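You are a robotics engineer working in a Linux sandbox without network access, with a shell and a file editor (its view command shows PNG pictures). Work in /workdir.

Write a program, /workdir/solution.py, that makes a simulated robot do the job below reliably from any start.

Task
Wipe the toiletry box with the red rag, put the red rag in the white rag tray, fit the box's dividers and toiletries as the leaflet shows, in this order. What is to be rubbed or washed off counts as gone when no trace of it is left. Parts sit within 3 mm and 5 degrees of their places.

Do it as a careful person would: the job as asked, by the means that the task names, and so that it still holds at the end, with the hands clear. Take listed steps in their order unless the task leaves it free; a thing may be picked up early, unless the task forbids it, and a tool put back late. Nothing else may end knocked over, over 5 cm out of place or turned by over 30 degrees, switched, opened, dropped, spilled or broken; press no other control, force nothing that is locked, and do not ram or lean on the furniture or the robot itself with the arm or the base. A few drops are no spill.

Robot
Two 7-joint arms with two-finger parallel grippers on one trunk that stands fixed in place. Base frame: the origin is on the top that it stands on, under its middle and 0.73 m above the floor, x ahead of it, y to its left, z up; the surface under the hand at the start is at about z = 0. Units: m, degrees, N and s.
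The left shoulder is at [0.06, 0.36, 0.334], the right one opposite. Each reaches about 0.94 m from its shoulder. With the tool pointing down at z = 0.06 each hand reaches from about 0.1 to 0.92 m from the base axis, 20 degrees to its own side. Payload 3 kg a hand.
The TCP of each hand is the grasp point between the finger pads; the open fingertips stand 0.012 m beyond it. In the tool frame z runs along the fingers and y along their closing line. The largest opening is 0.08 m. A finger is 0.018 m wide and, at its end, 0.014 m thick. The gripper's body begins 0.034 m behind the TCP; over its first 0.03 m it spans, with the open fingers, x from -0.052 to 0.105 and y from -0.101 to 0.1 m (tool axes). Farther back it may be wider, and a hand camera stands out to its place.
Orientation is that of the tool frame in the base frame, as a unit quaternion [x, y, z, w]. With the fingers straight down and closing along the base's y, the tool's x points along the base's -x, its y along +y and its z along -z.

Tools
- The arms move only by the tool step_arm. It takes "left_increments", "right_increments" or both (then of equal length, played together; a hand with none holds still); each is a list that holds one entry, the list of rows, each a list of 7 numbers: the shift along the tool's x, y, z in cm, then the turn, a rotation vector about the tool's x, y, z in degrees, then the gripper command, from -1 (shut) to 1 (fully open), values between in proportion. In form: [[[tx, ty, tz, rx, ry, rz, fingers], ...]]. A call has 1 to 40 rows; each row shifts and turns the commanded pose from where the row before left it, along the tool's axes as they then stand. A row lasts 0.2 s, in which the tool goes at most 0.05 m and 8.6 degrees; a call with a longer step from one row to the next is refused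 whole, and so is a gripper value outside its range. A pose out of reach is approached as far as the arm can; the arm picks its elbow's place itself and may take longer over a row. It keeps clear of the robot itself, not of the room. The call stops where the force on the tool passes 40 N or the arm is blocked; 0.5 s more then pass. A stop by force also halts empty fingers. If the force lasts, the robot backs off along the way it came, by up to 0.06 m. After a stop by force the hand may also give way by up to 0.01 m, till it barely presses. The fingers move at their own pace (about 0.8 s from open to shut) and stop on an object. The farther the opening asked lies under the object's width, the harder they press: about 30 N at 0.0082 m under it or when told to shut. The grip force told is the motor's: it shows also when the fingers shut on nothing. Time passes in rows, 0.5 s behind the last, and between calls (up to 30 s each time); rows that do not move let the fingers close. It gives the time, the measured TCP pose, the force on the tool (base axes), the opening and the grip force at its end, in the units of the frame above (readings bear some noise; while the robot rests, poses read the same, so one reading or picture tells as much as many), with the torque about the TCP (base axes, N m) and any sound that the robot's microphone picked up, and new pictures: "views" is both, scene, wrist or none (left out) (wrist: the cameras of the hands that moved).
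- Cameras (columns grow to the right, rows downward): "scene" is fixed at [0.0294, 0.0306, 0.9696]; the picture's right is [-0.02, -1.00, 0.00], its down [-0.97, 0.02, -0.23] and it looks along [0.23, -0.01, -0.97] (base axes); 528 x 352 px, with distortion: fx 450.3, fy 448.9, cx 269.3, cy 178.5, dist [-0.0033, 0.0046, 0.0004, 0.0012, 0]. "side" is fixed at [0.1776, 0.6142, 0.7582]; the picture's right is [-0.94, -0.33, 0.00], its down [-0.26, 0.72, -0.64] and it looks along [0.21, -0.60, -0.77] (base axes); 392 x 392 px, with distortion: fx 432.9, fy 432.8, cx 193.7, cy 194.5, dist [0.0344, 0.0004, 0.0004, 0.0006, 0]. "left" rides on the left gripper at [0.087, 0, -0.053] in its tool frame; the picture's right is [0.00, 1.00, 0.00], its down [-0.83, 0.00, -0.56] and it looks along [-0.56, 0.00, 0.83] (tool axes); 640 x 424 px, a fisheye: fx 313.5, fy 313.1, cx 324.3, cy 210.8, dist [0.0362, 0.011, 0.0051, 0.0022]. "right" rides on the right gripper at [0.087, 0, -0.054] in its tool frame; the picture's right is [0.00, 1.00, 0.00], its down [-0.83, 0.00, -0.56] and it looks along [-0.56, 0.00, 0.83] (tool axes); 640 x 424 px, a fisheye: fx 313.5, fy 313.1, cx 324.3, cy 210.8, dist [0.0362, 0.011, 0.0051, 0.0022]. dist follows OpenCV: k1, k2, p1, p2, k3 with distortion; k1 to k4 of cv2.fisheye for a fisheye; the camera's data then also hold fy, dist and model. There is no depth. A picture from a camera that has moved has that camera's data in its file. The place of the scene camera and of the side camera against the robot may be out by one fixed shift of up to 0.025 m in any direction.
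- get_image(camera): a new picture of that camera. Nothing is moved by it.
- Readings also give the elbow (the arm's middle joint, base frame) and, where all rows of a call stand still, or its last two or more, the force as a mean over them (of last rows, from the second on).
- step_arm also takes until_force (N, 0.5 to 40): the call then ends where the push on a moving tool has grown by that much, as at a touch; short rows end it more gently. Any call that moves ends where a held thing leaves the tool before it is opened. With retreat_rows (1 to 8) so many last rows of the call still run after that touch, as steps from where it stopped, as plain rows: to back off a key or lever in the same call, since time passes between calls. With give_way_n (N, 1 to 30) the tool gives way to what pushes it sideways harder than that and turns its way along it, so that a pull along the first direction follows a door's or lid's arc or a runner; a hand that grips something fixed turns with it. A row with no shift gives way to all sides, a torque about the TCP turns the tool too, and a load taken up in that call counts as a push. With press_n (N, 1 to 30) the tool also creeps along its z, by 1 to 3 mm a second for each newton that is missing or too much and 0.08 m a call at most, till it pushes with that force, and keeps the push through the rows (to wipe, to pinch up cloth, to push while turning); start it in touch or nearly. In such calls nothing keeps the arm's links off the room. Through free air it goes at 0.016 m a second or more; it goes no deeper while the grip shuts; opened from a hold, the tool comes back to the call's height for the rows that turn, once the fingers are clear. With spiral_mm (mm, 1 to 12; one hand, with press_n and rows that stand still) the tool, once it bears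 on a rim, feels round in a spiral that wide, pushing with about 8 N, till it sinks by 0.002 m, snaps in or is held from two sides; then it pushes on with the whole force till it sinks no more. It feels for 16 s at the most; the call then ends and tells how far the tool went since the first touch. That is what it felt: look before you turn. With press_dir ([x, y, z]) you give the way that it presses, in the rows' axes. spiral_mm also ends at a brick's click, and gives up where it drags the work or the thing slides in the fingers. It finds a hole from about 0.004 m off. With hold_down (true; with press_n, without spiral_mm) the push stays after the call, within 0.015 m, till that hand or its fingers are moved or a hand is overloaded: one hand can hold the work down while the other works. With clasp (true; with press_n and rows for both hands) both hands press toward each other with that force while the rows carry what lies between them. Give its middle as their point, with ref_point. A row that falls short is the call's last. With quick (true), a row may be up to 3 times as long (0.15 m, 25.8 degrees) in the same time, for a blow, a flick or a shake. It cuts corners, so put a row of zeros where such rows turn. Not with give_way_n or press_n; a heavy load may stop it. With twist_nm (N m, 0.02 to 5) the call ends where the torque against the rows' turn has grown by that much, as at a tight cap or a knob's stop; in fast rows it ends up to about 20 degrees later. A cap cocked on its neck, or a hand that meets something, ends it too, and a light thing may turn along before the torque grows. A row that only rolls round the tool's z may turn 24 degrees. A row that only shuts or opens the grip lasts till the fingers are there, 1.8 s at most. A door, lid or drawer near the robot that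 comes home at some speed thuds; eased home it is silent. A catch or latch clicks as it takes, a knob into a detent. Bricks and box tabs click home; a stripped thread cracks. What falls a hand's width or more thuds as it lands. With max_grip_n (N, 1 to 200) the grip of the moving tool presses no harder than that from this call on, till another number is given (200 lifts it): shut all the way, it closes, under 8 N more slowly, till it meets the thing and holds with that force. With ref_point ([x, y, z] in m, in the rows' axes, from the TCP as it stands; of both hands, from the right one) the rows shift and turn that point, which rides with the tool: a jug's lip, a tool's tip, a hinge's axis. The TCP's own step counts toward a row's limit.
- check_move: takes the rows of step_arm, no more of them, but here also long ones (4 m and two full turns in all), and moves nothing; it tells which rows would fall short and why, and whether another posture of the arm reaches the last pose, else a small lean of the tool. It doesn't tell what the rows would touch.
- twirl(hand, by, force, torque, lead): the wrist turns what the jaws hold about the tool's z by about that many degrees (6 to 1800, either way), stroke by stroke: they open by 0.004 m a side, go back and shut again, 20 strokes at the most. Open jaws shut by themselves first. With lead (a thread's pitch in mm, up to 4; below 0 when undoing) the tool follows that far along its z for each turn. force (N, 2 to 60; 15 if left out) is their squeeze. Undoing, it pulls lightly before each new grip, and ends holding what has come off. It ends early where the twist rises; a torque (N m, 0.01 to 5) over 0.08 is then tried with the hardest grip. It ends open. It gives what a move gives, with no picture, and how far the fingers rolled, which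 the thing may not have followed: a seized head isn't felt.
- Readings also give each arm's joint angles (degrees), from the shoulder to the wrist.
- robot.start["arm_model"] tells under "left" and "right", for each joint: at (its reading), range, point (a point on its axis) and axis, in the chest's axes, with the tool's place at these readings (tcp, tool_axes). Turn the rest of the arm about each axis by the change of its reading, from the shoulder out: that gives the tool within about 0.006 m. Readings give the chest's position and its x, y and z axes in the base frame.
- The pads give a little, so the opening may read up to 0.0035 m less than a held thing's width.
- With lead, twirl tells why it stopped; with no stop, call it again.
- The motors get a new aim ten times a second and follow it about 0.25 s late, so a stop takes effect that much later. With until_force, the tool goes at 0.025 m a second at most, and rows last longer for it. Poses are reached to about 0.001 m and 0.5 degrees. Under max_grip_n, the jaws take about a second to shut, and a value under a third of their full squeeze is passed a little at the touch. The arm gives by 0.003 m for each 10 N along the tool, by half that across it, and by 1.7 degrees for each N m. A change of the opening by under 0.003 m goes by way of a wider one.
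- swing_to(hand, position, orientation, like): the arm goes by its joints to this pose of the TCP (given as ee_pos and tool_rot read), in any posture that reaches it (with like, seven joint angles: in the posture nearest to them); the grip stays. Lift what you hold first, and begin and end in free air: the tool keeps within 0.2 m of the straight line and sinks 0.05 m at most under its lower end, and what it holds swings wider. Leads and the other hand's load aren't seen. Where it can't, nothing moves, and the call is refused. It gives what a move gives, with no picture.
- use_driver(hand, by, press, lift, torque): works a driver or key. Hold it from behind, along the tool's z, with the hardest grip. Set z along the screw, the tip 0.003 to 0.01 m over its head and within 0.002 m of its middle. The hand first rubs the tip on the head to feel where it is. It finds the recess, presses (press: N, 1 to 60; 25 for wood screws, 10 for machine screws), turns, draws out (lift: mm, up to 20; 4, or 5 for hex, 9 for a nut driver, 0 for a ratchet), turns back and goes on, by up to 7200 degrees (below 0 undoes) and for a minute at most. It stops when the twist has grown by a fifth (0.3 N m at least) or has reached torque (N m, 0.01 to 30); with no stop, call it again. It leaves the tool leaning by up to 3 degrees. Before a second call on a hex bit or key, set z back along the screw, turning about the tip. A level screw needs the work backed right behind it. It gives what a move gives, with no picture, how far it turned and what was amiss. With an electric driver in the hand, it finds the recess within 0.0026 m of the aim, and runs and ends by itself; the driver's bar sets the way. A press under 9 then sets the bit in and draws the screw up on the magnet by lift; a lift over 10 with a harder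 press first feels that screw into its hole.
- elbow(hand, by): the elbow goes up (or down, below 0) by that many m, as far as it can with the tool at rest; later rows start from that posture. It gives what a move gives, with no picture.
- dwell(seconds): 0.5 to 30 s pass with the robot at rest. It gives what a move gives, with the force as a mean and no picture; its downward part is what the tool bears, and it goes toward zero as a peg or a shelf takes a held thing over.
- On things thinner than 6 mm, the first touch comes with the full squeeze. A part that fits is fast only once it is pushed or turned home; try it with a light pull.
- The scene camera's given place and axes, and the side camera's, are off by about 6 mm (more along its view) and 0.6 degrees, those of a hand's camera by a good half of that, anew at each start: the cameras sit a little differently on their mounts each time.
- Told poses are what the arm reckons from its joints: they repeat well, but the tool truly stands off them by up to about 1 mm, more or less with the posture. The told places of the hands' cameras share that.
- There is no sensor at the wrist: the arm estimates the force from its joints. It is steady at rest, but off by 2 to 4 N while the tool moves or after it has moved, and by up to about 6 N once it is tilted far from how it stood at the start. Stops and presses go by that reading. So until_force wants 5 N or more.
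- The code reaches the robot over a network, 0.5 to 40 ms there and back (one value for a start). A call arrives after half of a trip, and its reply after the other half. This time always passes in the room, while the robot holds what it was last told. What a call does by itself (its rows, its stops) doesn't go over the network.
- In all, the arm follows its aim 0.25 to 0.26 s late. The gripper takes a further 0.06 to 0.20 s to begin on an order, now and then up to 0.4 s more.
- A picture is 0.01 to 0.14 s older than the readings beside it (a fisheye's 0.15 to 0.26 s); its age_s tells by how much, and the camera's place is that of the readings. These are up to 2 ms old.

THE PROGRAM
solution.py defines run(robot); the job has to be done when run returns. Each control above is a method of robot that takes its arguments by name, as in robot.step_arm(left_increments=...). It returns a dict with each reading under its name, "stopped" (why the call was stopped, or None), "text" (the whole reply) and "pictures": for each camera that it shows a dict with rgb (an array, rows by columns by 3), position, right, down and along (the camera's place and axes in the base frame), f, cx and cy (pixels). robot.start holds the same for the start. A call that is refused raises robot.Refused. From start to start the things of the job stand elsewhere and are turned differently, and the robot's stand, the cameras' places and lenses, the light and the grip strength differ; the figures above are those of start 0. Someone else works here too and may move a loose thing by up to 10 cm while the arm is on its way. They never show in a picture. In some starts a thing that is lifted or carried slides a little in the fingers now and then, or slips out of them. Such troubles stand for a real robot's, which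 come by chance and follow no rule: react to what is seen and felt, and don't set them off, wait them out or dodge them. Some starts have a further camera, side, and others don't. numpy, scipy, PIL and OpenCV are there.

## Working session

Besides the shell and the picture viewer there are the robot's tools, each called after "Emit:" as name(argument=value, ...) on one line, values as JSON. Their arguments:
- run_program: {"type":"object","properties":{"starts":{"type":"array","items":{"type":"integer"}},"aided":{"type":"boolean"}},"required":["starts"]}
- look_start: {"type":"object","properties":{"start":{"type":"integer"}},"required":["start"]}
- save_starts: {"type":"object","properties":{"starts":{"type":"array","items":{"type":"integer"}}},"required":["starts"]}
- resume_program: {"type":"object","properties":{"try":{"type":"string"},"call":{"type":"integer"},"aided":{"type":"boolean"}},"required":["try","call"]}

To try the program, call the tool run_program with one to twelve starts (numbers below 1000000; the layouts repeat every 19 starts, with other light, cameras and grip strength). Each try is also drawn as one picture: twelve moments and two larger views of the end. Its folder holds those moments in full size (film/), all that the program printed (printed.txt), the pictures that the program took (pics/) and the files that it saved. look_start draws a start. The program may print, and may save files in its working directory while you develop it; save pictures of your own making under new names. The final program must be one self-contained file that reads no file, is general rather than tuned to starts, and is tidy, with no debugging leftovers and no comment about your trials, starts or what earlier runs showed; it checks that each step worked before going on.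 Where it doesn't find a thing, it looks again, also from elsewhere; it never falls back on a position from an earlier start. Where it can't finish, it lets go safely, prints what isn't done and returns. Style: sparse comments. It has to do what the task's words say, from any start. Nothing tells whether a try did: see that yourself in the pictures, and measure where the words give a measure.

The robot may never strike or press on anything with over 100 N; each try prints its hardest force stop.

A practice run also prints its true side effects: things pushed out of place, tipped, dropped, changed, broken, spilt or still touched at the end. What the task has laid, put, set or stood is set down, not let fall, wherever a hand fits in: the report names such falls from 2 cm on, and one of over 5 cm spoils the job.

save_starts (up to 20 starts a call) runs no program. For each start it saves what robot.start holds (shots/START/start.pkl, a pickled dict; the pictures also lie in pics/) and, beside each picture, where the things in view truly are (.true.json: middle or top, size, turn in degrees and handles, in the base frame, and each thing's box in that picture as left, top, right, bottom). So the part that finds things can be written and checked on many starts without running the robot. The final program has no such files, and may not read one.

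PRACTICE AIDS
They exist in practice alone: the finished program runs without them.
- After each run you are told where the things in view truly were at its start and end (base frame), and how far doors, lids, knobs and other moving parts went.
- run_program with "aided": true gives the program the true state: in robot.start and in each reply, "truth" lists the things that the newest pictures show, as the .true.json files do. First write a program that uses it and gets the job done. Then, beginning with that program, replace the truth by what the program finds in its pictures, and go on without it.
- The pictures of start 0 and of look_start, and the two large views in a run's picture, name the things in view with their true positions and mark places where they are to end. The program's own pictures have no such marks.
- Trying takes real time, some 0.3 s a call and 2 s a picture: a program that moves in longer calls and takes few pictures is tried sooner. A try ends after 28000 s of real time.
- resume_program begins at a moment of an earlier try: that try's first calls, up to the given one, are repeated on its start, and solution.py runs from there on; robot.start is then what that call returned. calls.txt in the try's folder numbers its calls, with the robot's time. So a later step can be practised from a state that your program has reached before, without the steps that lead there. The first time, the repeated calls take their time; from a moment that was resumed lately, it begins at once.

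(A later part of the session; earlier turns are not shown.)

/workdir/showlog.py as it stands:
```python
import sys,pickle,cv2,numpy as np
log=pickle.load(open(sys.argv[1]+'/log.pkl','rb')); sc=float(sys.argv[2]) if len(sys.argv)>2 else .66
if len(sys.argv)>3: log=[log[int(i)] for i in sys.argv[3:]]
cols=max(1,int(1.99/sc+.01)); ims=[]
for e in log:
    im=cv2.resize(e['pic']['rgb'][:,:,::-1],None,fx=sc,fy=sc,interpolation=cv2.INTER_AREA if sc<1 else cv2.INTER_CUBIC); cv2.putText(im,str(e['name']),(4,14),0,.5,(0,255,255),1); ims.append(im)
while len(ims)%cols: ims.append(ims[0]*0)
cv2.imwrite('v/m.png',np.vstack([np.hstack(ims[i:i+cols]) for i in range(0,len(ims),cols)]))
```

Emit:
run_program(starts=[66,67,68,69,70,71,72,73,74,75,82,101])

```text
start 66: the program ran to its end; ended at 523 s after 288 calls; force stops 0; side effects: none; picture: runs/034_start66/film.png
truly, at the start (base frame, m): red rag middle [0.305, 0.362, 0.017], its own corners [[0.24, 0.418, 0.001], [0.245, 0.37, 0.001], [0.364, 0.278, 0.001], [0.357, 0.434, 0.016]], 43% lying open; toiletry box middle [0.279, 0.119, 0.04], turned -90.0 degrees; white rag tray top [0.435, 0.365, 0.004], turned -90.0 degrees; short divider middle [0.224, -0.056, 0.03], turned -26.0 degrees; short divider middle [0.206, -0.092, 0.03], turned -26.0 degrees; long divider middle [0.189, -0.128, 0.03], turned -26.0 degrees; toner bottle middle [0.362, -0.208, 0.069], turned 10.0 degrees; lotion bottle middle [0.525, -0.155, 0.055], turned -6.0 degrees; balm pot middle [0.373, -0.097, 0.034], turned -45.0 degrees; toiletry leaflet middle [0.624, 0.123, 0.133], turned -88.0 degrees; white rag tray middle [0.435, 0.365, 0.013], turned -90.0 degrees; ring peg middle [0.435, -0.27, 0.028], turned -90.0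 degrees
truly, at the end (base frame, m): red rag middle [0.431, 0.354, 0.02], its own corners [[0.407, 0.396, 0.008], [0.437, 0.279, 0.019], [0.46, 0.406, 0.005], [0.427, 0.392, 0.007]], 31% lying open; toiletry box middle [0.283, 0.119, 0.04], turned -89.0 degrees; white rag tray top [0.435, 0.365, 0.004], turned -90.0 degrees; short divider middle [0.283, 0.084, 0.028], turned -179.0 degrees; short divider middle [0.282, 0.153, 0.028], turned -179.0 degrees; long divider middle [0.283, 0.119, 0.028], turned 91.0 degrees; toner bottle middle [0.315, 0.19, 0.075], turned 1.0 degrees; lotion bottle middle [0.317, 0.047, 0.061], turned 70.0 degrees; balm pot middle [0.25, 0.118, 0.04], turned -120.0 degrees; low wall middle [0.29, -0.48, 0.049], turned 0.0 degrees; low wall middle [0.29, -0.44, 0.049], turned 0.0 degrees; drawer knob middle [0.435, -0.51, 0.028], turned 90.0 degrees; drawer knob middle [0.435, -0.463, 0.028], turned 90.0 degrees; low wall middle [0.29, -0.4, 0.049], turned 0.0 degrees; cubby base middle [0.382, -0.68, 0.009], turned -90.0 degrees; upper divider middle [0.29, -0.36, 0.068], turned 0.0 degrees
clock 520, 50 pictures

start 67: the program ran to its end; ended at 493 s after 272 calls; force stops 0; side effects: none; picture: runs/034_start67/film.png
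truly, at the start (base frame, m): red rag middle [0.305, 0.362, 0.017], its own corners [[0.24, 0.418, 0.001], [0.245, 0.37, 0.001], [0.364, 0.278, 0.001], [0.357, 0.434, 0.016]], 43% lying open; toiletry box middle [0.255, 0.161, 0.04], turned 12.0 degrees; white rag tray top [0.435, 0.365, 0.004], turned -90.0 degrees; short divider middle [0.29, -0.016, 0.03], turned 1.0 degrees; short divider middle [0.291, -0.056, 0.03], turned 1.0 degrees; long divider middle [0.292, -0.096, 0.03], turned 1.0 degrees; toner bottle middle [0.418, -0.198, 0.069], turned 139.0 degrees; lotion bottle middle [0.38, 0.027, 0.055], turned -83.0 degrees; balm pot middle [0.156, -0.159, 0.034], turned 148.0 degrees; toiletry leaflet middle [0.628, 0.09, 0.133], turned -90.0 degrees; white rag tray middle [0.435, 0.365, 0.013], turned -90.0 degrees; divider holder middle [0.291, -0.056, 0.01], turned 1.0 degrees; ring peg middle [0.435, -0.27, 0.028], turned -90.0 degrees; tall side middle [0.29, -0.28, 0.081], turned 0.0 degrees; ring peg middle [0.435, -0.31, 0.028], turned -90.0 degrees
truly, at the end (base frame, m): red rag middle [0.437, 0.349, 0.021], its own corners [[0.405, 0.312, 0.005], [0.409, 0.317, 0.008], [0.488, 0.404, 0.007], [0.446, 0.403, 0.017]], 25% lying open; toiletry box middle [0.256, 0.163, 0.04], turned 12.0 degrees; white rag tray top [0.435, 0.365, 0.004], turned -90.0 degrees; short divider middle [0.223, 0.156, 0.028], turned 102.0 degrees; short divider middle [0.29, 0.17, 0.028], turned -78.0 degrees; long divider middle [0.256, 0.163, 0.028], turned 12.0 degrees; toner bottle middle [0.182, 0.181, 0.075], turned -168.0 degrees; lotion bottle middle [0.318, 0.211, 0.061], turned 4.0 degrees; balm pot middle [0.263, 0.131, 0.04], turned 161.0 degrees; low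 wall middle [0.29, -0.48, 0.049], turned 0.0 degrees; low wall middle [0.29, -0.44, 0.049], turned 0.0 degrees; drawer knob middle [0.435, -0.51, 0.028], turned 90.0 degrees; drawer knob middle [0.435, -0.463, 0.028], turned 90.0 degrees; low wall middle [0.29, -0.4, 0.049], turned 0.0 degrees; cubby base middle [0.382, -0.68, 0.009], turned -90.0 degrees; upper divider middle [0.29, -0.36, 0.068], turned 0.0 degrees
clock 487, 48 pictures

start 68: the program ran to its end; ended at 531 s after 332 calls; force stops 0; side effects: none; picture: runs/034_start68/film.png
truly, at the start (base frame, m): red rag middle [0.305, 0.262, 0.017], its own corners [[0.24, 0.318, 0.001], [0.245, 0.27, 0.001], [0.365, 0.178, 0.001], [0.358, 0.334, 0.016]], 43% lying open; toiletry box middle [0.319, 0.033, 0.04], turned -82.0 degrees; white rag tray top [0.435, 0.265, 0.004], turned -90.0 degrees; short divider middle [0.291, -0.147, 0.03], turned -9.0 degrees; short divider middle [0.284, -0.187, 0.03], turned -9.0 degrees; long divider middle [0.278, -0.226, 0.03], turned -9.0 degrees; toner bottle middle [0.357, -0.314, 0.069], turned -44.0 degrees; lotion bottle middle [0.11, -0.234, 0.055], turned -32.0 degrees; balm pot middle [0.447, -0.221, 0.034], turned 109.0 degrees; toiletry leaflet middle [0.624, 0.009, 0.133], turned -90.0 degrees; white rag tray middle [0.435, 0.265, 0.013], turned -90.0 degrees; ring peg middle [0.435, -0.37, 0.028], turned -90.0 degrees; ring peg middle [0.435, -0.41, 0.028], turned -90.0 degrees; tall side middle [0.29, -0.38, 0.081], turned 0.0 degrees; ring peg middle [0.435, -0.45, 0.028], turned -90.0 degrees; divider holder middle [0.284, -0.187, 0.01], turned -9.0 degrees
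truly, at the end (base frame, m): red rag middle [0.424, 0.277, 0.023], its own corners [[0.41, 0.268, 0.005], [0.369, 0.28, 0.005], [0.408, 0.216, 0.005], [0.444, 0.248, 0.005]], 23% lying open; toiletry box middle [0.32, 0.031, 0.04], turned -81.0 degrees; white rag tray top [0.435, 0.265, 0.004], turned -90.0 degrees; short divider middle [0.315, 0.065, 0.028], turned -171.0 degrees; short divider middle [0.325, -0.003, 0.028], turned 9.0 degrees; long divider middle [0.32, 0.031, 0.028], turned 99.0 degrees; toner bottle middle [0.343, 0.105, 0.075], turned -81.0 degrees; lotion bottle middle [0.364, -0.033, 0.061], turned -71.0 degrees; balm pot middle [0.287, 0.026, 0.04], turned 103.0 degrees; low wall middle [0.29, -0.58, 0.049], turned 0.0 degrees; low wall middle [0.29, -0.54, 0.049], turned 0.0 degrees; upper divider middle [0.29, -0.46, 0.068], turned 0.0 degrees; low wall middle [0.29, -0.5, 0.049], turned 0.0 degrees; tall side middle [0.29, -0.42, 0.081], turned 0.0 degrees; drawer knob middle [0.435, -0.563, 0.028], turned 90.0 degrees; drawer knob middle [0.435, -0.61, 0.028], turned 90.0 degrees
clock 527, 50 pictures

start 69: the program ran to its end; ended at 554 s after 376 calls; force stops 0; side effects: none; picture: runs/034_start69/film.png
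truly, at the start (base frame, m): red rag middle [0.305, 0.262, 0.016], its own corners [[0.237, 0.318, 0.001], [0.245, 0.27, 0.001], [0.368, 0.18, 0.001], [0.371, 0.318, 0.001]], 42% lying open; toiletry box middle [0.268, 0.004, 0.04], turned -14.0 degrees; white rag tray top [0.442, 0.291, 0.004], turned -94.0 degrees; short divider middle [0.238, -0.137, 0.03], turned 3.0 degrees; short divider middle [0.241, -0.177, 0.03], turned 3.0 degrees; long divider middle [0.243, -0.217, 0.03], turned 3.0 degrees; toner bottle middle [0.458, -0.17, 0.069], turned -83.0 degrees; lotion bottle middle [0.452, -0.242, 0.055], turned -95.0 degrees; balm pot middle [0.192, -0.289, 0.034], turned -60.0 degrees; toiletry leaflet middle [0.623, -0.035, 0.133], turned -91.0 degrees; white rag tray middle [0.442, 0.291, 0.013], turned -94.0 degrees; ring peg middle [0.435, -0.37, 0.028], turned -90.0 degrees; ring peg middle [0.435, -0.41, 0.028], turned -90.0 degrees; tall side middle [0.29, -0.38, 0.081], turned 0.0 degrees; ring peg middle [0.435, -0.45, 0.028], turned -90.0 degrees; tall side middle [0.29, -0.42, 0.081], turned 0.0 degrees
truly, at the end (base frame, m): red rag middle [0.439, 0.303, 0.022], its own corners [[0.484, 0.3, 0.005], [0.411, 0.358, 0.005], [0.383, 0.255, 0.005], [0.476, 0.286, 0.005]], 29% lying open; toiletry box middle [0.272, 0.004, 0.04], turned -14.0 degrees; white rag tray top [0.442, 0.291, 0.004], turned -94.0 degrees; short divider middle [0.238, 0.013, 0.028], turned -104.0 degrees; short divider middle [0.305, -0.004, 0.028], turned -104.0 degrees; long divider middle [0.271, 0.004, 0.028], turned -14.0 degrees; toner bottle middle [0.21, 0.053, 0.075], turned -14.0 degrees; lotion bottle middle [0.347, 0.02, 0.061], turned -62.0 degrees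; balm pot middle [0.264, -0.028, 0.04], turned -58.0 degrees; low wall middle [0.29, -0.58, 0.049], turned 0.0 degrees; low wall middle [0.29, -0.54, 0.049], turned 0.0 degrees; upper divider middle [0.29, -0.46, 0.068], turned 0.0 degrees; low wall middle [0.29, -0.5, 0.049], turned 0.0 degrees; tall side middle [0.29, -0.42, 0.081], turned 0.0 degrees; drawer knob middle [0.435, -0.563, 0.028], turned 90.0 degrees; drawer knob middle [0.435, -0.61, 0.028], turned 90.0 degrees
clock 550, 50 pictures

start 70: the program ran to its end; ended at 172 s after 117 calls; force stops 0; side effects: none; picture: runs/034_start70/film.png
truly, at the start (base frame, m): red rag middle [0.305, 0.262, 0.017], its own corners [[0.24, 0.318, 0.001], [0.245, 0.27, 0.001], [0.364, 0.178, 0.001], [0.358, 0.334, 0.016]], 43% lying open; toiletry box middle [0.214, 0.042, 0.04], turned -138.0 degrees; white rag tray top [0.435, 0.265, 0.004], turned -90.0 degrees; short divider middle [0.297, -0.142, 0.03], turned 0.0 degrees; short divider middle [0.297, -0.182, 0.03], turned 0.0 degrees; long divider middle [0.296, -0.222, 0.03], turned 0.0 degrees; toner bottle middle [0.485, -0.057, 0.069], turned -109.0 degrees; lotion bottle middle [0.504, -0.311, 0.055], turned -163.0 degrees; balm pot middle [0.408, -0.281, 0.034], turned -10.0 degrees; toiletry leaflet middle [0.627, 0.049, 0.133], turned -89.0 degrees; white rag tray middle [0.435, 0.265, 0.013], turned -90.0 degrees; ring peg middle [0.435, -0.37, 0.028], turned -90.0 degrees; ring peg middle [0.435, -0.41, 0.028], turned -90.0 degrees; ring peg middle [0.435, -0.45, 0.028], turned -90.0 degrees
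truly, at the end (base frame, m): red rag middle [0.305, 0.262, 0.017], its own corners [[0.24, 0.318, 0.001], [0.245, 0.27, 0.001], [0.364, 0.178, 0.001], [0.358, 0.334, 0.016]], 43% lying open; toiletry box middle [0.214, 0.042, 0.04], turned -138.0 degrees; white rag tray top [0.435, 0.265, 0.004], turned -90.0 degrees; short divider middle [0.297, -0.142, 0.03], turned 0.0 degrees; short divider middle [0.297, -0.182, 0.03], turned 0.0 degrees; long divider middle [0.296, -0.222, 0.03], turned 0.0 degrees; toner bottle middle [0.485, -0.057, 0.069], turned -109.0 degrees; lotion bottle middle [0.504, -0.311, 0.055], turned -163.0 degrees; balm pot middle [0.408, -0.281, 0.034], turned -10.0 degrees; low wall middle [0.29, -0.58, 0.049], turned 0.0 degrees; low wall middle [0.29, -0.54, 0.049], turned 0.0 degrees; upper divider middle [0.29, -0.46, 0.068], turned 0.0 degrees; low wall middle [0.29, -0.5, 0.049], turned 0.0 degrees; tall side middle [0.29, -0.42, 0.081], turned 0.0 degrees; drawer knob middle [0.435, -0.563, 0.028], turned 90.0 degrees; drawer knob middle [0.435, -0.61, 0.028], turned 90.0 degrees
Stopped: the toiletry box is not to be found. Not done: look the table over; wipe the box; put the rag in its tray; fit the first short divider; fit the second short divider; fit the long divider; fit the balm pot; fit the lotion bottle; fit the toner bottle; check the balm pot; check the lotion bottle
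clock 166, 28 pictures

start 71: the program ran to its end; ended at 550 s after 298 calls; force stops 0; side effects: none; picture: runs/034_start71/film.png
truly, at the start (base frame, m): red rag middle [0.255, 0.162, 0.017], its own corners [[0.19, 0.218, 0.001], [0.195, 0.17, 0.001], [0.314, 0.078, 0.001], [0.308, 0.234, 0.016]], 43% lying open; toiletry box middle [0.198, -0.045, 0.04], turned -83.0 degrees; white rag tray top [0.385, 0.165, 0.004], turned -90.0 degrees; short divider middle [0.258, -0.24, 0.03], turned 28.0 degrees; short divider middle [0.277, -0.275, 0.03], turned 28.0 degrees; long divider middle [0.296, -0.31, 0.03], turned 28.0 degrees; toner bottle middle [0.351, -0.123, 0.069], turned 145.0 degrees; lotion bottle middle [0.132, -0.22, 0.055], turned 76.0 degrees; balm pot middle [0.441, -0.35, 0.034], turned -8.0 degrees; toiletry leaflet middle [0.571, -0.049, 0.133], turned -91.0 degrees; light switch rocker middle [0.685, 0.25, 0.463], turned to 7.0 degrees (shut -7.0, open 7.0); ring peg middle [0.385, -0.47, 0.028], turned -90.0 degrees; ring peg middle [0.385, -0.51, 0.028], turned -90.0 degrees; white rag tray middle [0.385, 0.165, 0.013], turned -90.0 degrees; ring peg middle [0.385, -0.55, 0.028], turned -90.0 degrees; cubby leaflet middle [0.569, -0.68, 0.133], turned -90.0 degrees
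truly, at the end (base frame, m): red rag middle [0.377, 0.174, 0.023], its own corners [[0.383, 0.225, 0.009], [0.342, 0.185, 0.007], [0.416, 0.119, 0.032], [0.429, 0.185, 0.005]], 27% lying open; toiletry box middle [0.227, 0.033, 0.04], turned -96.0 degrees; white rag tray top [0.385, 0.165, 0.004], turned -90.0 degrees; short divider middle [0.23, 0.067, 0.028], turned 174.0 degrees; short divider middle [0.224, -0.001, 0.028], turned 174.0 degrees; long divider middle [0.227, 0.033, 0.028], turned 84.0 degrees; toner bottle middle [0.268, 0.1, 0.075], turned -95.0 degrees; lotion bottle middle [0.254, -0.04, 0.061], turned 26.0 degrees; balm pot middle [0.195, 0.036, 0.04], turned 46.0 degrees; upper divider middle [0.24, -0.56, 0.068], turned 0.0 degrees; tall side middle [0.24, -0.52, 0.081], turned 0.0 degrees; tall side middle [0.24, -0.48, 0.081], turned 0.0 degrees; low wall middle [0.24, -0.6, 0.049], turned 0.0 degrees; low wall middle [0.24, -0.64, 0.049], turned 0.0 degrees; ring peg middle [0.385, -0.55, 0.028], turned -90.0 degrees; address label middle [0.23, 0.6, 0.075], turned -90.0 degrees
truly, parts that move: light switch rocker turns from -7 (shut) to 7 (open) degrees: 7 at the start, 7 to 7 on the way, 7 at the end
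clock 545, 52 pictures

start 72: the program ran to its end; ended at 609 s after 362 calls; force stops 0; side effects: none; picture: runs/034_start72/film.png
truly, at the start (base frame, m): red rag middle [0.305, 0.262, 0.016], its own corners [[0.238, 0.318, 0.001], [0.245, 0.27, 0.001], [0.367, 0.179, 0.001], [0.366, 0.333, 0.001]], 43% lying open; toiletry box middle [0.27, 0.03, 0.04], turned -92.0 degrees; white rag tray top [0.446, 0.243, 0.004], turned -91.0 degrees; short divider middle [0.278, -0.149, 0.03], turned 4.0 degrees; short divider middle [0.281, -0.189, 0.03], turned 4.0 degrees; long divider middle [0.284, -0.228, 0.03], turned 4.0 degrees; toner bottle middle [0.424, -0.172, 0.069], turned 43.0 degrees; lotion bottle middle [0.497, -0.207, 0.055], turned -178.0 degrees; balm pot middle [0.344, -0.302, 0.034], turned -126.0 degrees; toiletry leaflet middle [0.631, 0.079, 0.133], turned -90.0 degrees; ring peg middle [0.435, -0.37, 0.028], turned -90.0 degrees; ring peg middle [0.435, -0.41, 0.028], turned -90.0 degrees; tall side middle [0.29, -0.38, 0.081], turned 0.0 degrees; ring peg middle [0.435, -0.45, 0.028], turned -90.0 degrees; white rag tray middle [0.446, 0.243, 0.013], turned -91.0 degrees; tall side middle [0.29, -0.42, 0.081], turned 0.0 degrees
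truly, at the end (base frame, m): red rag middle [0.447, 0.257, 0.019], its own corners [[0.452, 0.252, 0.005], [0.469, 0.313, 0.005], [0.41, 0.257, 0.007], [0.427, 0.218, 0.005]], 30% lying open; toiletry box middle [0.271, 0.031, 0.04], turned -91.0 degrees; white rag tray top [0.446, 0.243, 0.004], turned -91.0 degrees; short divider middle [0.271, -0.003, 0.028], turned 179.0 degrees; short divider middle [0.272, 0.066, 0.028], turned -1.0 degrees; long divider middle [0.271, 0.031, 0.028], turned -91.0 degrees; toner bottle middle [0.305, 0.102, 0.075], turned 179.0 degrees; lotion bottle middle [0.302, -0.039, 0.061], turned -178.0 degrees; balm pot middle [0.237, 0.032, 0.04], turned 146.0 degrees; low wall middle [0.29, -0.58, 0.049], turned 0.0 degrees; low wall middle [0.29, -0.54, 0.049], turned 0.0 degrees; upper divider middle [0.29, -0.46, 0.068], turned 0.0 degrees; low wall middle [0.29, -0.5, 0.049], turned 0.0 degrees; tall side middle [0.29, -0.42, 0.081], turned 0.0 degrees; drawer knob middle [0.435, -0.563, 0.028], turned 90.0 degrees; drawer knob middle [0.435, -0.61, 0.028], turned 90.0 degrees
Trying again: the toner bottle slipped out
clock 602, 56 pictures

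start 73: the program ran to its end; ended at 524 s after 279 calls; force stops 0; side effects: none; picture: runs/034_start73/film.png
truly, at the start (base frame, m): red rag middle [0.305, 0.262, 0.017], its own corners [[0.24, 0.318, 0.001], [0.245, 0.27, 0.001], [0.364, 0.178, 0.001], [0.358, 0.334, 0.016]], 43% lying open; toiletry box middle [0.258, 0.046, 0.04], turned -96.0 degrees; white rag tray top [0.435, 0.265, 0.004], turned -90.0 degrees; short divider middle [0.35, -0.141, 0.03], turned -24.0 degrees; short divider middle [0.334, -0.177, 0.03], turned -24.0 degrees; long divider middle [0.317, -0.213, 0.03], turned -24.0 degrees; toner bottle middle [0.414, -0.041, 0.069], turned -22.0 degrees; lotion bottle middle [0.463, -0.291, 0.055], turned 54.0 degrees; balm pot middle [0.334, -0.314, 0.034], turned -97.0 degrees; ring peg middle [0.435, -0.37, 0.028], turned -90.0 degrees; white rag tray middle [0.435, 0.265, 0.013], turned -90.0 degrees; toiletry leaflet middle [0.629, 0.03, 0.133], turned -90.0 degrees; ring peg middle [0.435, -0.41, 0.028], turned -90.0 degrees; ring peg middle [0.435, -0.45, 0.028], turned -90.0 degrees; divider holder middle [0.334, -0.177, 0.01], turned -24.0 degrees; cubby leaflet middle [0.619, -0.58, 0.133], turned -90.0 degrees
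truly, at the end (base frame, m): red rag middle [0.449, 0.256, 0.022], its own corners [[0.401, 0.201, 0.006], [0.454, 0.252, 0.007], [0.433, 0.306, 0.005], [0.394, 0.286, 0.005]], 27% lying open; toiletry box middle [0.26, 0.045, 0.04], turned -96.0 degrees; white rag tray top [0.435, 0.265, 0.004], turned -90.0 degrees; short divider middle [0.264, 0.079, 0.028], turned -6.0 degrees; short divider middle [0.256, 0.011, 0.028], turned -7.0 degrees; long divider middle [0.26, 0.045, 0.028], turned 84.0 degrees; toner bottle middle [0.301, 0.11, 0.075], turned -97.0 degrees; lotion bottle middle [0.285, -0.028, 0.061], turned 46.0 degrees; balm pot middle [0.227, 0.049, 0.04], turned 106.0 degrees; low wall middle [0.29, -0.58, 0.049], turned 0.0 degrees; low wall middle [0.29, -0.54, 0.049], turned 0.0 degrees; upper divider middle [0.29, -0.46, 0.068], turned 0.0 degrees; low wall middle [0.29, -0.5, 0.049], turned 0.0 degrees; tall side middle [0.29, -0.42, 0.081], turned 0.0 degrees; drawer knob middle [0.435, -0.563, 0.028], turned 90.0 degrees; drawer knob middle [0.435, -0.61, 0.028], turned 90.0 degrees
clock 520, 48 pictures

start 74: the program ran to its end; ended at 534 s after 290 calls; force stops 0; side effects: none; picture: runs/034_start74/film.png
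truly, at the start (base frame, m): red rag middle [0.255, 0.362, 0.017], its own corners [[0.19, 0.418, 0.001], [0.195, 0.37, 0.001], [0.314, 0.278, 0.001], [0.308, 0.434, 0.016]], 43% lying open; toiletry box middle [0.235, 0.121, 0.04], turned -87.0 degrees; white rag tray top [0.385, 0.365, 0.004], turned -90.0 degrees; short divider middle [0.13, -0.038, 0.03], turned -1.0 degrees; short divider middle [0.129, -0.078, 0.03], turned -1.0 degrees; long divider middle [0.129, -0.118, 0.03], turned -1.0 degrees; toner bottle middle [0.372, 0.101, 0.069], turned -130.0 degrees; lotion bottle middle [0.287, -0.077, 0.055], turned -106.0 degrees; balm pot middle [0.457, -0.174, 0.034], turned 133.0 degrees; toiletry leaflet middle [0.573, 0.106, 0.133], turned -88.0 degrees; white rag tray middle [0.385, 0.365, 0.013], turned -90.0 degrees; ring peg middle [0.385, -0.27, 0.028], turned -90.0 degrees; ring peg middle [0.385, -0.31, 0.028], turned -90.0 degrees
truly, at the end (base frame, m): red rag middle [0.388, 0.373, 0.021], its own corners [[0.412, 0.333, 0.005], [0.404, 0.411, 0.005], [0.337, 0.325, 0.023], [0.409, 0.303, 0.005]], 34% lying open; toiletry box middle [0.238, 0.119, 0.04], turned -88.0 degrees; white rag tray top [0.385, 0.365, 0.004], turned -90.0 degrees; short divider middle [0.236, 0.154, 0.028], turned -178.0 degrees; short divider middle [0.239, 0.085, 0.028], turned -178.0 degrees; long divider middle [0.238, 0.119, 0.028], turned -88.0 degrees; toner bottle middle [0.268, 0.191, 0.075], turned -178.0 degrees; lotion bottle middle [0.273, 0.05, 0.061], turned -104.0 degrees; balm pot middle [0.205, 0.118, 0.04], turned 136.0 degrees; drawer knob middle [0.385, -0.51, 0.028], turned 90.0 degrees; low wall middle [0.24, -0.48, 0.049], turned 0.0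 degrees; drawer knob middle [0.385, -0.463, 0.028], turned 90.0 degrees; low wall middle [0.24, -0.44, 0.049], turned 0.0 degrees; cubby base middle [0.332, -0.68, 0.009], turned -90.0 degrees; cubby leaflet middle [0.569, -0.48, 0.133], turned -90.0 degrees; low wall middle [0.24, -0.4, 0.049], turned 0.0 degrees
clock 531, 50 pictures

start 75: the program ran to its end; ended at 549 s after 294 calls; force stops 1, the hardest at 40 N; side effects: none; picture: runs/034_start75/film.png
truly, at the start (base frame, m): red rag middle [0.305, 0.362, 0.017], its own corners [[0.24, 0.418, 0.001], [0.245, 0.37, 0.001], [0.367, 0.28, 0.001], [0.36, 0.43, 0.009]], 42% lying open; toiletry box middle [0.329, 0.133, 0.04], turned -8.0 degrees; white rag tray top [0.44, 0.355, 0.004], turned -88.0 degrees; short divider middle [0.263, -0.024, 0.03], turned -11.0 degrees; short divider middle [0.256, -0.063, 0.03], turned -11.0 degrees; long divider middle [0.248, -0.102, 0.03], turned -11.0 degrees; toner bottle middle [0.413, -0.02, 0.069], turned -114.0 degrees; lotion bottle middle [0.366, -0.19, 0.055], turned 169.0 degrees; balm pot middle [0.165, -0.196, 0.034], turned 119.0 degrees; toiletry leaflet middle [0.629, 0.128, 0.133], turned -91.0 degrees; white rag tray middle [0.44, 0.355, 0.013], turned -88.0 degrees; ring peg middle [0.435, -0.27, 0.028], turned -90.0 degrees
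truly, at the end (base frame, m): red rag middle [0.424, 0.345, 0.021], its own corners [[0.409, 0.32, 0.005], [0.444, 0.295, 0.008], [0.452, 0.415, 0.005], [0.4, 0.382, 0.005]], 22% lying open; toiletry box middle [0.327, 0.134, 0.04], turned -8.0 degrees; white rag tray top [0.44, 0.355, 0.004], turned -88.0 degrees; short divider middle [0.362, 0.129, 0.028], turned -98.0 degrees; short divider middle [0.294, 0.138, 0.028], turned -98.0 degrees; long divider middle [0.327, 0.134, 0.028], turned -8.0 degrees; toner bottle middle [0.263, 0.175, 0.075], turned 82.0 degrees; lotion bottle middle [0.403, 0.157, 0.061], turned -138.0 degrees; balm pot middle [0.322, 0.102, 0.04], turned -98.0 degrees; low wall middle [0.29, -0.48, 0.049], turned 0.0 degrees; low wall middle [0.29, -0.44, 0.049], turned 0.0 degrees; drawer knob middle [0.435, -0.51, 0.028], turned 90.0 degrees; drawer knob middle [0.435, -0.463, 0.028], turned 90.0 degrees; low wall middle [0.29, -0.4, 0.049], turned 0.0 degrees; cubby base middle [0.382, -0.68, 0.009], turned -90.0 degrees; upper divider middle [0.29, -0.36, 0.068], turned 0.0 degrees
clock 545, 49 pictures

start 82: the program ran to its end; ended at 533 s after 296 calls; force stops 0; side effects: none; picture: runs/034_start82/film.png
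truly, at the start (base frame, m): red rag middle [0.306, 0.364, 0.014], its own corners [[0.223, 0.403, 0.001], [0.245, 0.369, 0.001], [0.368, 0.279, 0.001], [0.385, 0.438, 0.001]], 47% lying open; toiletry box middle [0.224, 0.108, 0.04], turned 174.0 degrees; white rag tray top [0.468, 0.399, 0.004], turned -109.0 degrees; short divider middle [0.288, -0.021, 0.03], turned -4.0 degrees; short divider middle [0.285, -0.061, 0.03], turned -4.0 degrees; long divider middle [0.282, -0.101, 0.03], turned -4.0 degrees; toner bottle middle [0.181, -0.29, 0.069], turned 129.0 degrees; lotion bottle middle [0.41, 0.125, 0.055], turned 65.0 degrees; balm pot middle [0.233, -0.183, 0.034], turned 54.0 degrees; toiletry leaflet middle [0.57, 0.036, 0.133], turned -95.0 degrees; white rag tray middle [0.468, 0.399, 0.013], turned -109.0 degrees; ring peg middle [0.435, -0.27, 0.028], turned -90.0 degrees; ring peg middle [0.435, -0.31, 0.028], turned -90.0 degrees; divider holder middle [0.285, -0.061, 0.01], turned -4.0 degrees; tall side middle [0.29, -0.28, 0.081], turned 0.0 degrees; ring peg middle [0.435, -0.35, 0.028], turned -90.0 degrees
truly, at the end (base frame, m): red rag middle [0.46, 0.397, 0.025], its own corners [[0.489, 0.361, 0.007], [0.431, 0.368, 0.005], [0.493, 0.435, 0.005], [0.509, 0.459, 0.006]], 23% lying open; toiletry box middle [0.226, 0.103, 0.04], turned 174.0 degrees; white rag tray top [0.468, 0.399, 0.004], turned -109.0 degrees; short divider middle [0.26, 0.1, 0.028], turned 84.0 degrees; short divider middle [0.192, 0.107, 0.028], turned 84.0 degrees; long divider middle [0.226, 0.103, 0.028], turned -6.0 degrees; toner bottle middle [0.292, 0.064, 0.075], turned 85.0 degrees; lotion bottle middle [0.153, 0.079, 0.061], turned 148.0 degrees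; balm pot middle [0.229, 0.136, 0.04], turned 47.0 degrees; low wall middle [0.29, -0.48, 0.049], turned 0.0 degrees; low wall middle [0.29, -0.44, 0.049], turned 0.0 degrees; drawer knob middle [0.435, -0.51, 0.028], turned 90.0 degrees; drawer knob middle [0.435, -0.463, 0.028], turned 90.0 degrees; low wall middle [0.29, -0.4, 0.049], turned 0.0 degrees; cubby base middle [0.382, -0.68, 0.009], turned -90.0 degrees; upper divider middle [0.29, -0.36, 0.068], turned 0.0 degrees
clock 528, 48 pictures

start 101: the program ran to its end; ended at 732 s after 393 calls; force stops 0; side effects: none; picture: runs/034_start101/film.png
truly, at the start (base frame, m): red rag middle [0.306, 0.364, 0.014], its own corners [[0.223, 0.403, 0.001], [0.245, 0.369, 0.001], [0.368, 0.279, 0.001], [0.385, 0.438, 0.001]], 47% lying open; toiletry box middle [0.224, 0.108, 0.04], turned 174.0 degrees; white rag tray top [0.468, 0.399, 0.004], turned -109.0 degrees; short divider middle [0.288, -0.021, 0.03], turned -4.0 degrees; short divider middle [0.285, -0.061, 0.03], turned -4.0 degrees; long divider middle [0.282, -0.101, 0.03], turned -4.0 degrees; toner bottle middle [0.181, -0.29, 0.069], turned 129.0 degrees; lotion bottle middle [0.41, 0.125, 0.055], turned 65.0 degrees; balm pot middle [0.233, -0.183, 0.034], turned 54.0 degrees; toiletry leaflet middle [0.57, 0.036, 0.133], turned -95.0 degrees; white rag tray middle [0.468, 0.399, 0.013], turned -109.0 degrees; ring peg middle [0.435, -0.27, 0.028], turned -90.0 degrees; ring peg middle [0.435, -0.31, 0.028], turned -90.0 degrees; ring peg middle [0.435, -0.35, 0.028], turned -90.0 degrees; cubby leaflet middle [0.619, -0.48, 0.133], turned -90.0 degrees
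truly, at the end (base frame, m): red rag middle [0.469, 0.395, 0.024], its own corners [[0.458, 0.385, 0.007], [0.471, 0.376, 0.005], [0.493, 0.425, 0.007], [0.505, 0.453, 0.005]], 21% lying open; toiletry box middle [0.225, 0.107, 0.04], turned 173.0 degrees; white rag tray top [0.468, 0.399, 0.004], turned -109.0 degrees; short divider middle [0.191, 0.111, 0.028], turned 83.0 degrees; short divider middle [0.26, 0.103, 0.028], turned -97.0 degrees; long divider middle [0.226, 0.107, 0.028], turned -7.0 degrees; toner bottle middle [0.29, 0.066, 0.075], turned 85.0 degrees; lotion bottle middle [0.151, 0.084, 0.061], turned 148.0 degrees; balm pot middle [0.229, 0.139, 0.04], turned -29.0 degrees; low wall middle [0.29, -0.48, 0.049], turned 0.0 degrees; low wall middle [0.29, -0.44, 0.049], turned 0.0 degrees; drawer knob middle [0.435, -0.51, 0.028], turned 90.0 degrees; drawer knob middle [0.435, -0.463, 0.028], turned 90.0 degrees; low wall middle [0.29, -0.4, 0.049], turned 0.0 degrees; cubby base middle [0.382, -0.68, 0.009], turned -90.0 degrees; upper divider middle [0.29, -0.36, 0.068], turned 0.0 degrees
Trying again: the first short divider slipped out
clock 728, 59 pictures
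```

```bash
cd /workdir; cp -r src src_034; grep -v "check " runs/034_start70/trace.txt | cut -c1-130 | head -24; grep -n -B6 -A4 "passes\|40 N\|force on" runs/034_start75/trace.txt | grep -v check | cut -c1-200 | head -40; python3 showlog.py runs/034_start70 0.66 0 1 2 3 4 5 6 7 8
```

```text
     park  ->  left [ -7.2 -27.8 -13.1 139.4  -8.   82.7  -6.1]
t7 snap 0 survey<get_ready right [ 402.  -219.9  357.2] [ 0. 34.  0.] w80.0 
t10 snap 1 survey<get_ready right [341.6  19.9 326.4] [ 0. 34.  0.] w80.0 
     park  ->  right [ -9.1 -28.6 -24.  138.1 -12.3  83.6  -0.9]
t16 snap 2 survey<get_ready left [402.3 359.3 357.1] [ 0. 34.  0.] w80.0 
t23 snap 3 look_at<calibrate left [182.1  10.9 228.8] [-129.8   34.     0. ] w80.0 
t28 snap 4 look_at<calibrate left [251.5  43.4 227.1] [ 0.2 34.   0. ] w80.0 
     park  ->  left [ -5.1 -28.1 -14.7 139.4  -8.9  82.9  -4.9]
t39 snap 5 look_at<calibrate right [189.7  61.1 186.8] [134.7  22.    0. ] w80.0 
t44 snap 6 look_at<calibrate right [251.5  46.9 227.4] [ 4.7 34.   0. ] w80.0 
t48 snap 7 survey<get_ready right [ 461.2 -301.   337.9] [ 0. 34.  0.] w80.0 
t50 snap 8 survey<get_ready right [401.4 -60.3 305.5] [ 0. 34.  0.] w80.0 
     park  ->  right [-35.1 -25.5  -1.2 138.2  -3.2  82.  -10.6]
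t59 snap 9 survey<get_ready left [461.4 279.6 337.3] [-0. 34.  0.] w80.0 
t66 snap 10 look_at<calibrate left [186.5   9.6 178.7] [-129.4   34.     0. ] w80.0 
t71 snap 11 look_at<calibrate left [254.2  44.2 177.4] [ 0.6 34.   0. ] w80.0 
     park  ->  left [ -2.8 -28.7 -16.8 139.6  -9.7  82.9  -4.1]
t80 snap 12 look_at<calibrate right [195.2  62.4 188.6] [134.3  22.    0. ] w80.0 
t86 snap 13 look_at<calibrate right [254.1  45.9 177.4] [ 4.3 34.   0. ] w80.0 
t89 snap 14 survey<get_ready right [ 432.4 -129.1  337.5] [ 0. 34.  0.] w80.0 
t92 snap 15 survey<get_ready right [371.1 110.4 306.9] [ 0. 34.  0.] w80.0 
     park  ->  right [-28.1 -25.7  -7.5 138.5  -5.7  81.9  -8. ]
t99 snap 16 survey<get_ready left [432.2 450.1 336.6] [ 0. 34.  0.] w80.0 
t106 snap 17 look_at<calibrate left [184.9  10.3 178.1] [-129.4   34.     0. ] w80.0 
18-     locate balm pot  -> True -
19-     locate lotion bottle  -> True -
20-     locate toner bottle  -> True -
21-     park  ->  right [-27.6 -25.6  -7.9 138.4  -5.8  82.1  -7.9]
22-t60 snap 7 look_at<view left [364.5 352.2 206.9] [-0. 34.  0.] w79.9 
23-     locate rag   -> True 
24:t65   play left 2 {'until_force': 6} [331.5 352.6  16.9] F [ 1.6 -0.3  2.6] w64.1 stopped in row 2 (left hand): the force on the tool changed by as much as was asked; the c
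25:t65   play left 7 {'press_n': 4} [331.2 352.7  16.3] F [ 0.9 -1.2  3.7] w49.0 stopped in row 1 (left hand): the force on the tool passed its limit at 40 N (the readings
26-     park  ->  left [-10.3 -27.3 -10.2 139.2  -7.1  82.9  -7. ]
27-t76 snap 8 look_at<view right [367.  114.3 206.6] [-25.  34.   0.] w79.9 
28-     confirm toiletry box   -> True -
29-     locate toiletry box   -> True -
--
32-     confirm second short divider   -> True -
33-     locate second short divider   -> True -
34-     confirm long divider   -> True -
35-     locate long divider   -> True -
36-     park  ->  right [-27.4 -25.4  -7.9 138.   -6.   82.2  -7.8]
37-t91   play left 3 {'until_force': 10} [330.6 133.   39.8] F [ 0.2 -2.   1.2] w2.2 
38:t92   play left 1 {'until_force': 6} [331.1 133.2  22.6] F [-0.3 -1.2  1.9] w2.2 stopped in row 1 (left hand): the force on the tool changed by as much as was asked; the c
39-t97   play left 19 {'press_n': 5.5} [294.3 138.2  21.7] F [-1.8 -0.2  7. ] w2.2 
40-t101   play left 19 {'press_n': 5.5} [327.7 113.2  21.7] F [ 3.5 -0.8  9.2] w2.2 
41-t106   play left 21 {'press_n': 5.5} [365.  148.8  21.9] F [ 2.1 -0.4  3.9] w2.2 
42-t110   play left 20 {'press_n': 5.5} [328.3 133.5  21.7] F [1.9 1.4 5.3] w2.2 
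--
46-     locate toiletry box   -> True -
47-     confirm first short divider   -> True -
48-     locate first short divider   -> True -
49-     dust_left  -> 0.12951684 
50-     park  ->  right [-28.  -25.4  -7.4 138.1  -5.5  82.2  -8. ]
51-t138   play left 3 {'until_force': 10} [329.1 132.4  39.5] F [ 0.5 -0.7  1.7] w2.2 
52:t139   play left 1 {'until_force': 6} [329.6 132.2  22.2] F [ 1.  -2.7  4.2] w2.2 stopped in row 1 (left hand): the force on the tool changed by as much as was asked; the c
53-t144   play left 19 {'press_n': 5.5} [293.  137.4  21.9] F [-2.1 -0.1  4.5] w2.2 
54-t148   play left 20 {'press_n': 5.5} [327.2 111.6  21.9] F [2.  0.1 5.5] w2.2 
55-t153   play left 21 {'press_n': 5.5} [364.7 148.6  21.9] F [ 1.1 -1.   5.8] w2.2 
56-t157   play left 20 {'press_n': 5.5} [327.2 132.3  21.9] F [1.7 0.6 3.4] w2.2 
--
112-t270   play left 3 {'until_force': 10} [362.2 127.9  68.2] F [-0.8 -0.7  2.3] w5.8 
113-t270 snap 19 sight<feel_in left [362.2 127.9  68.2] [-97.5   9.7  -0. ] w5.8 HELD first short divider -
114-     update  -> True - off [-0. -0.  0.]
```

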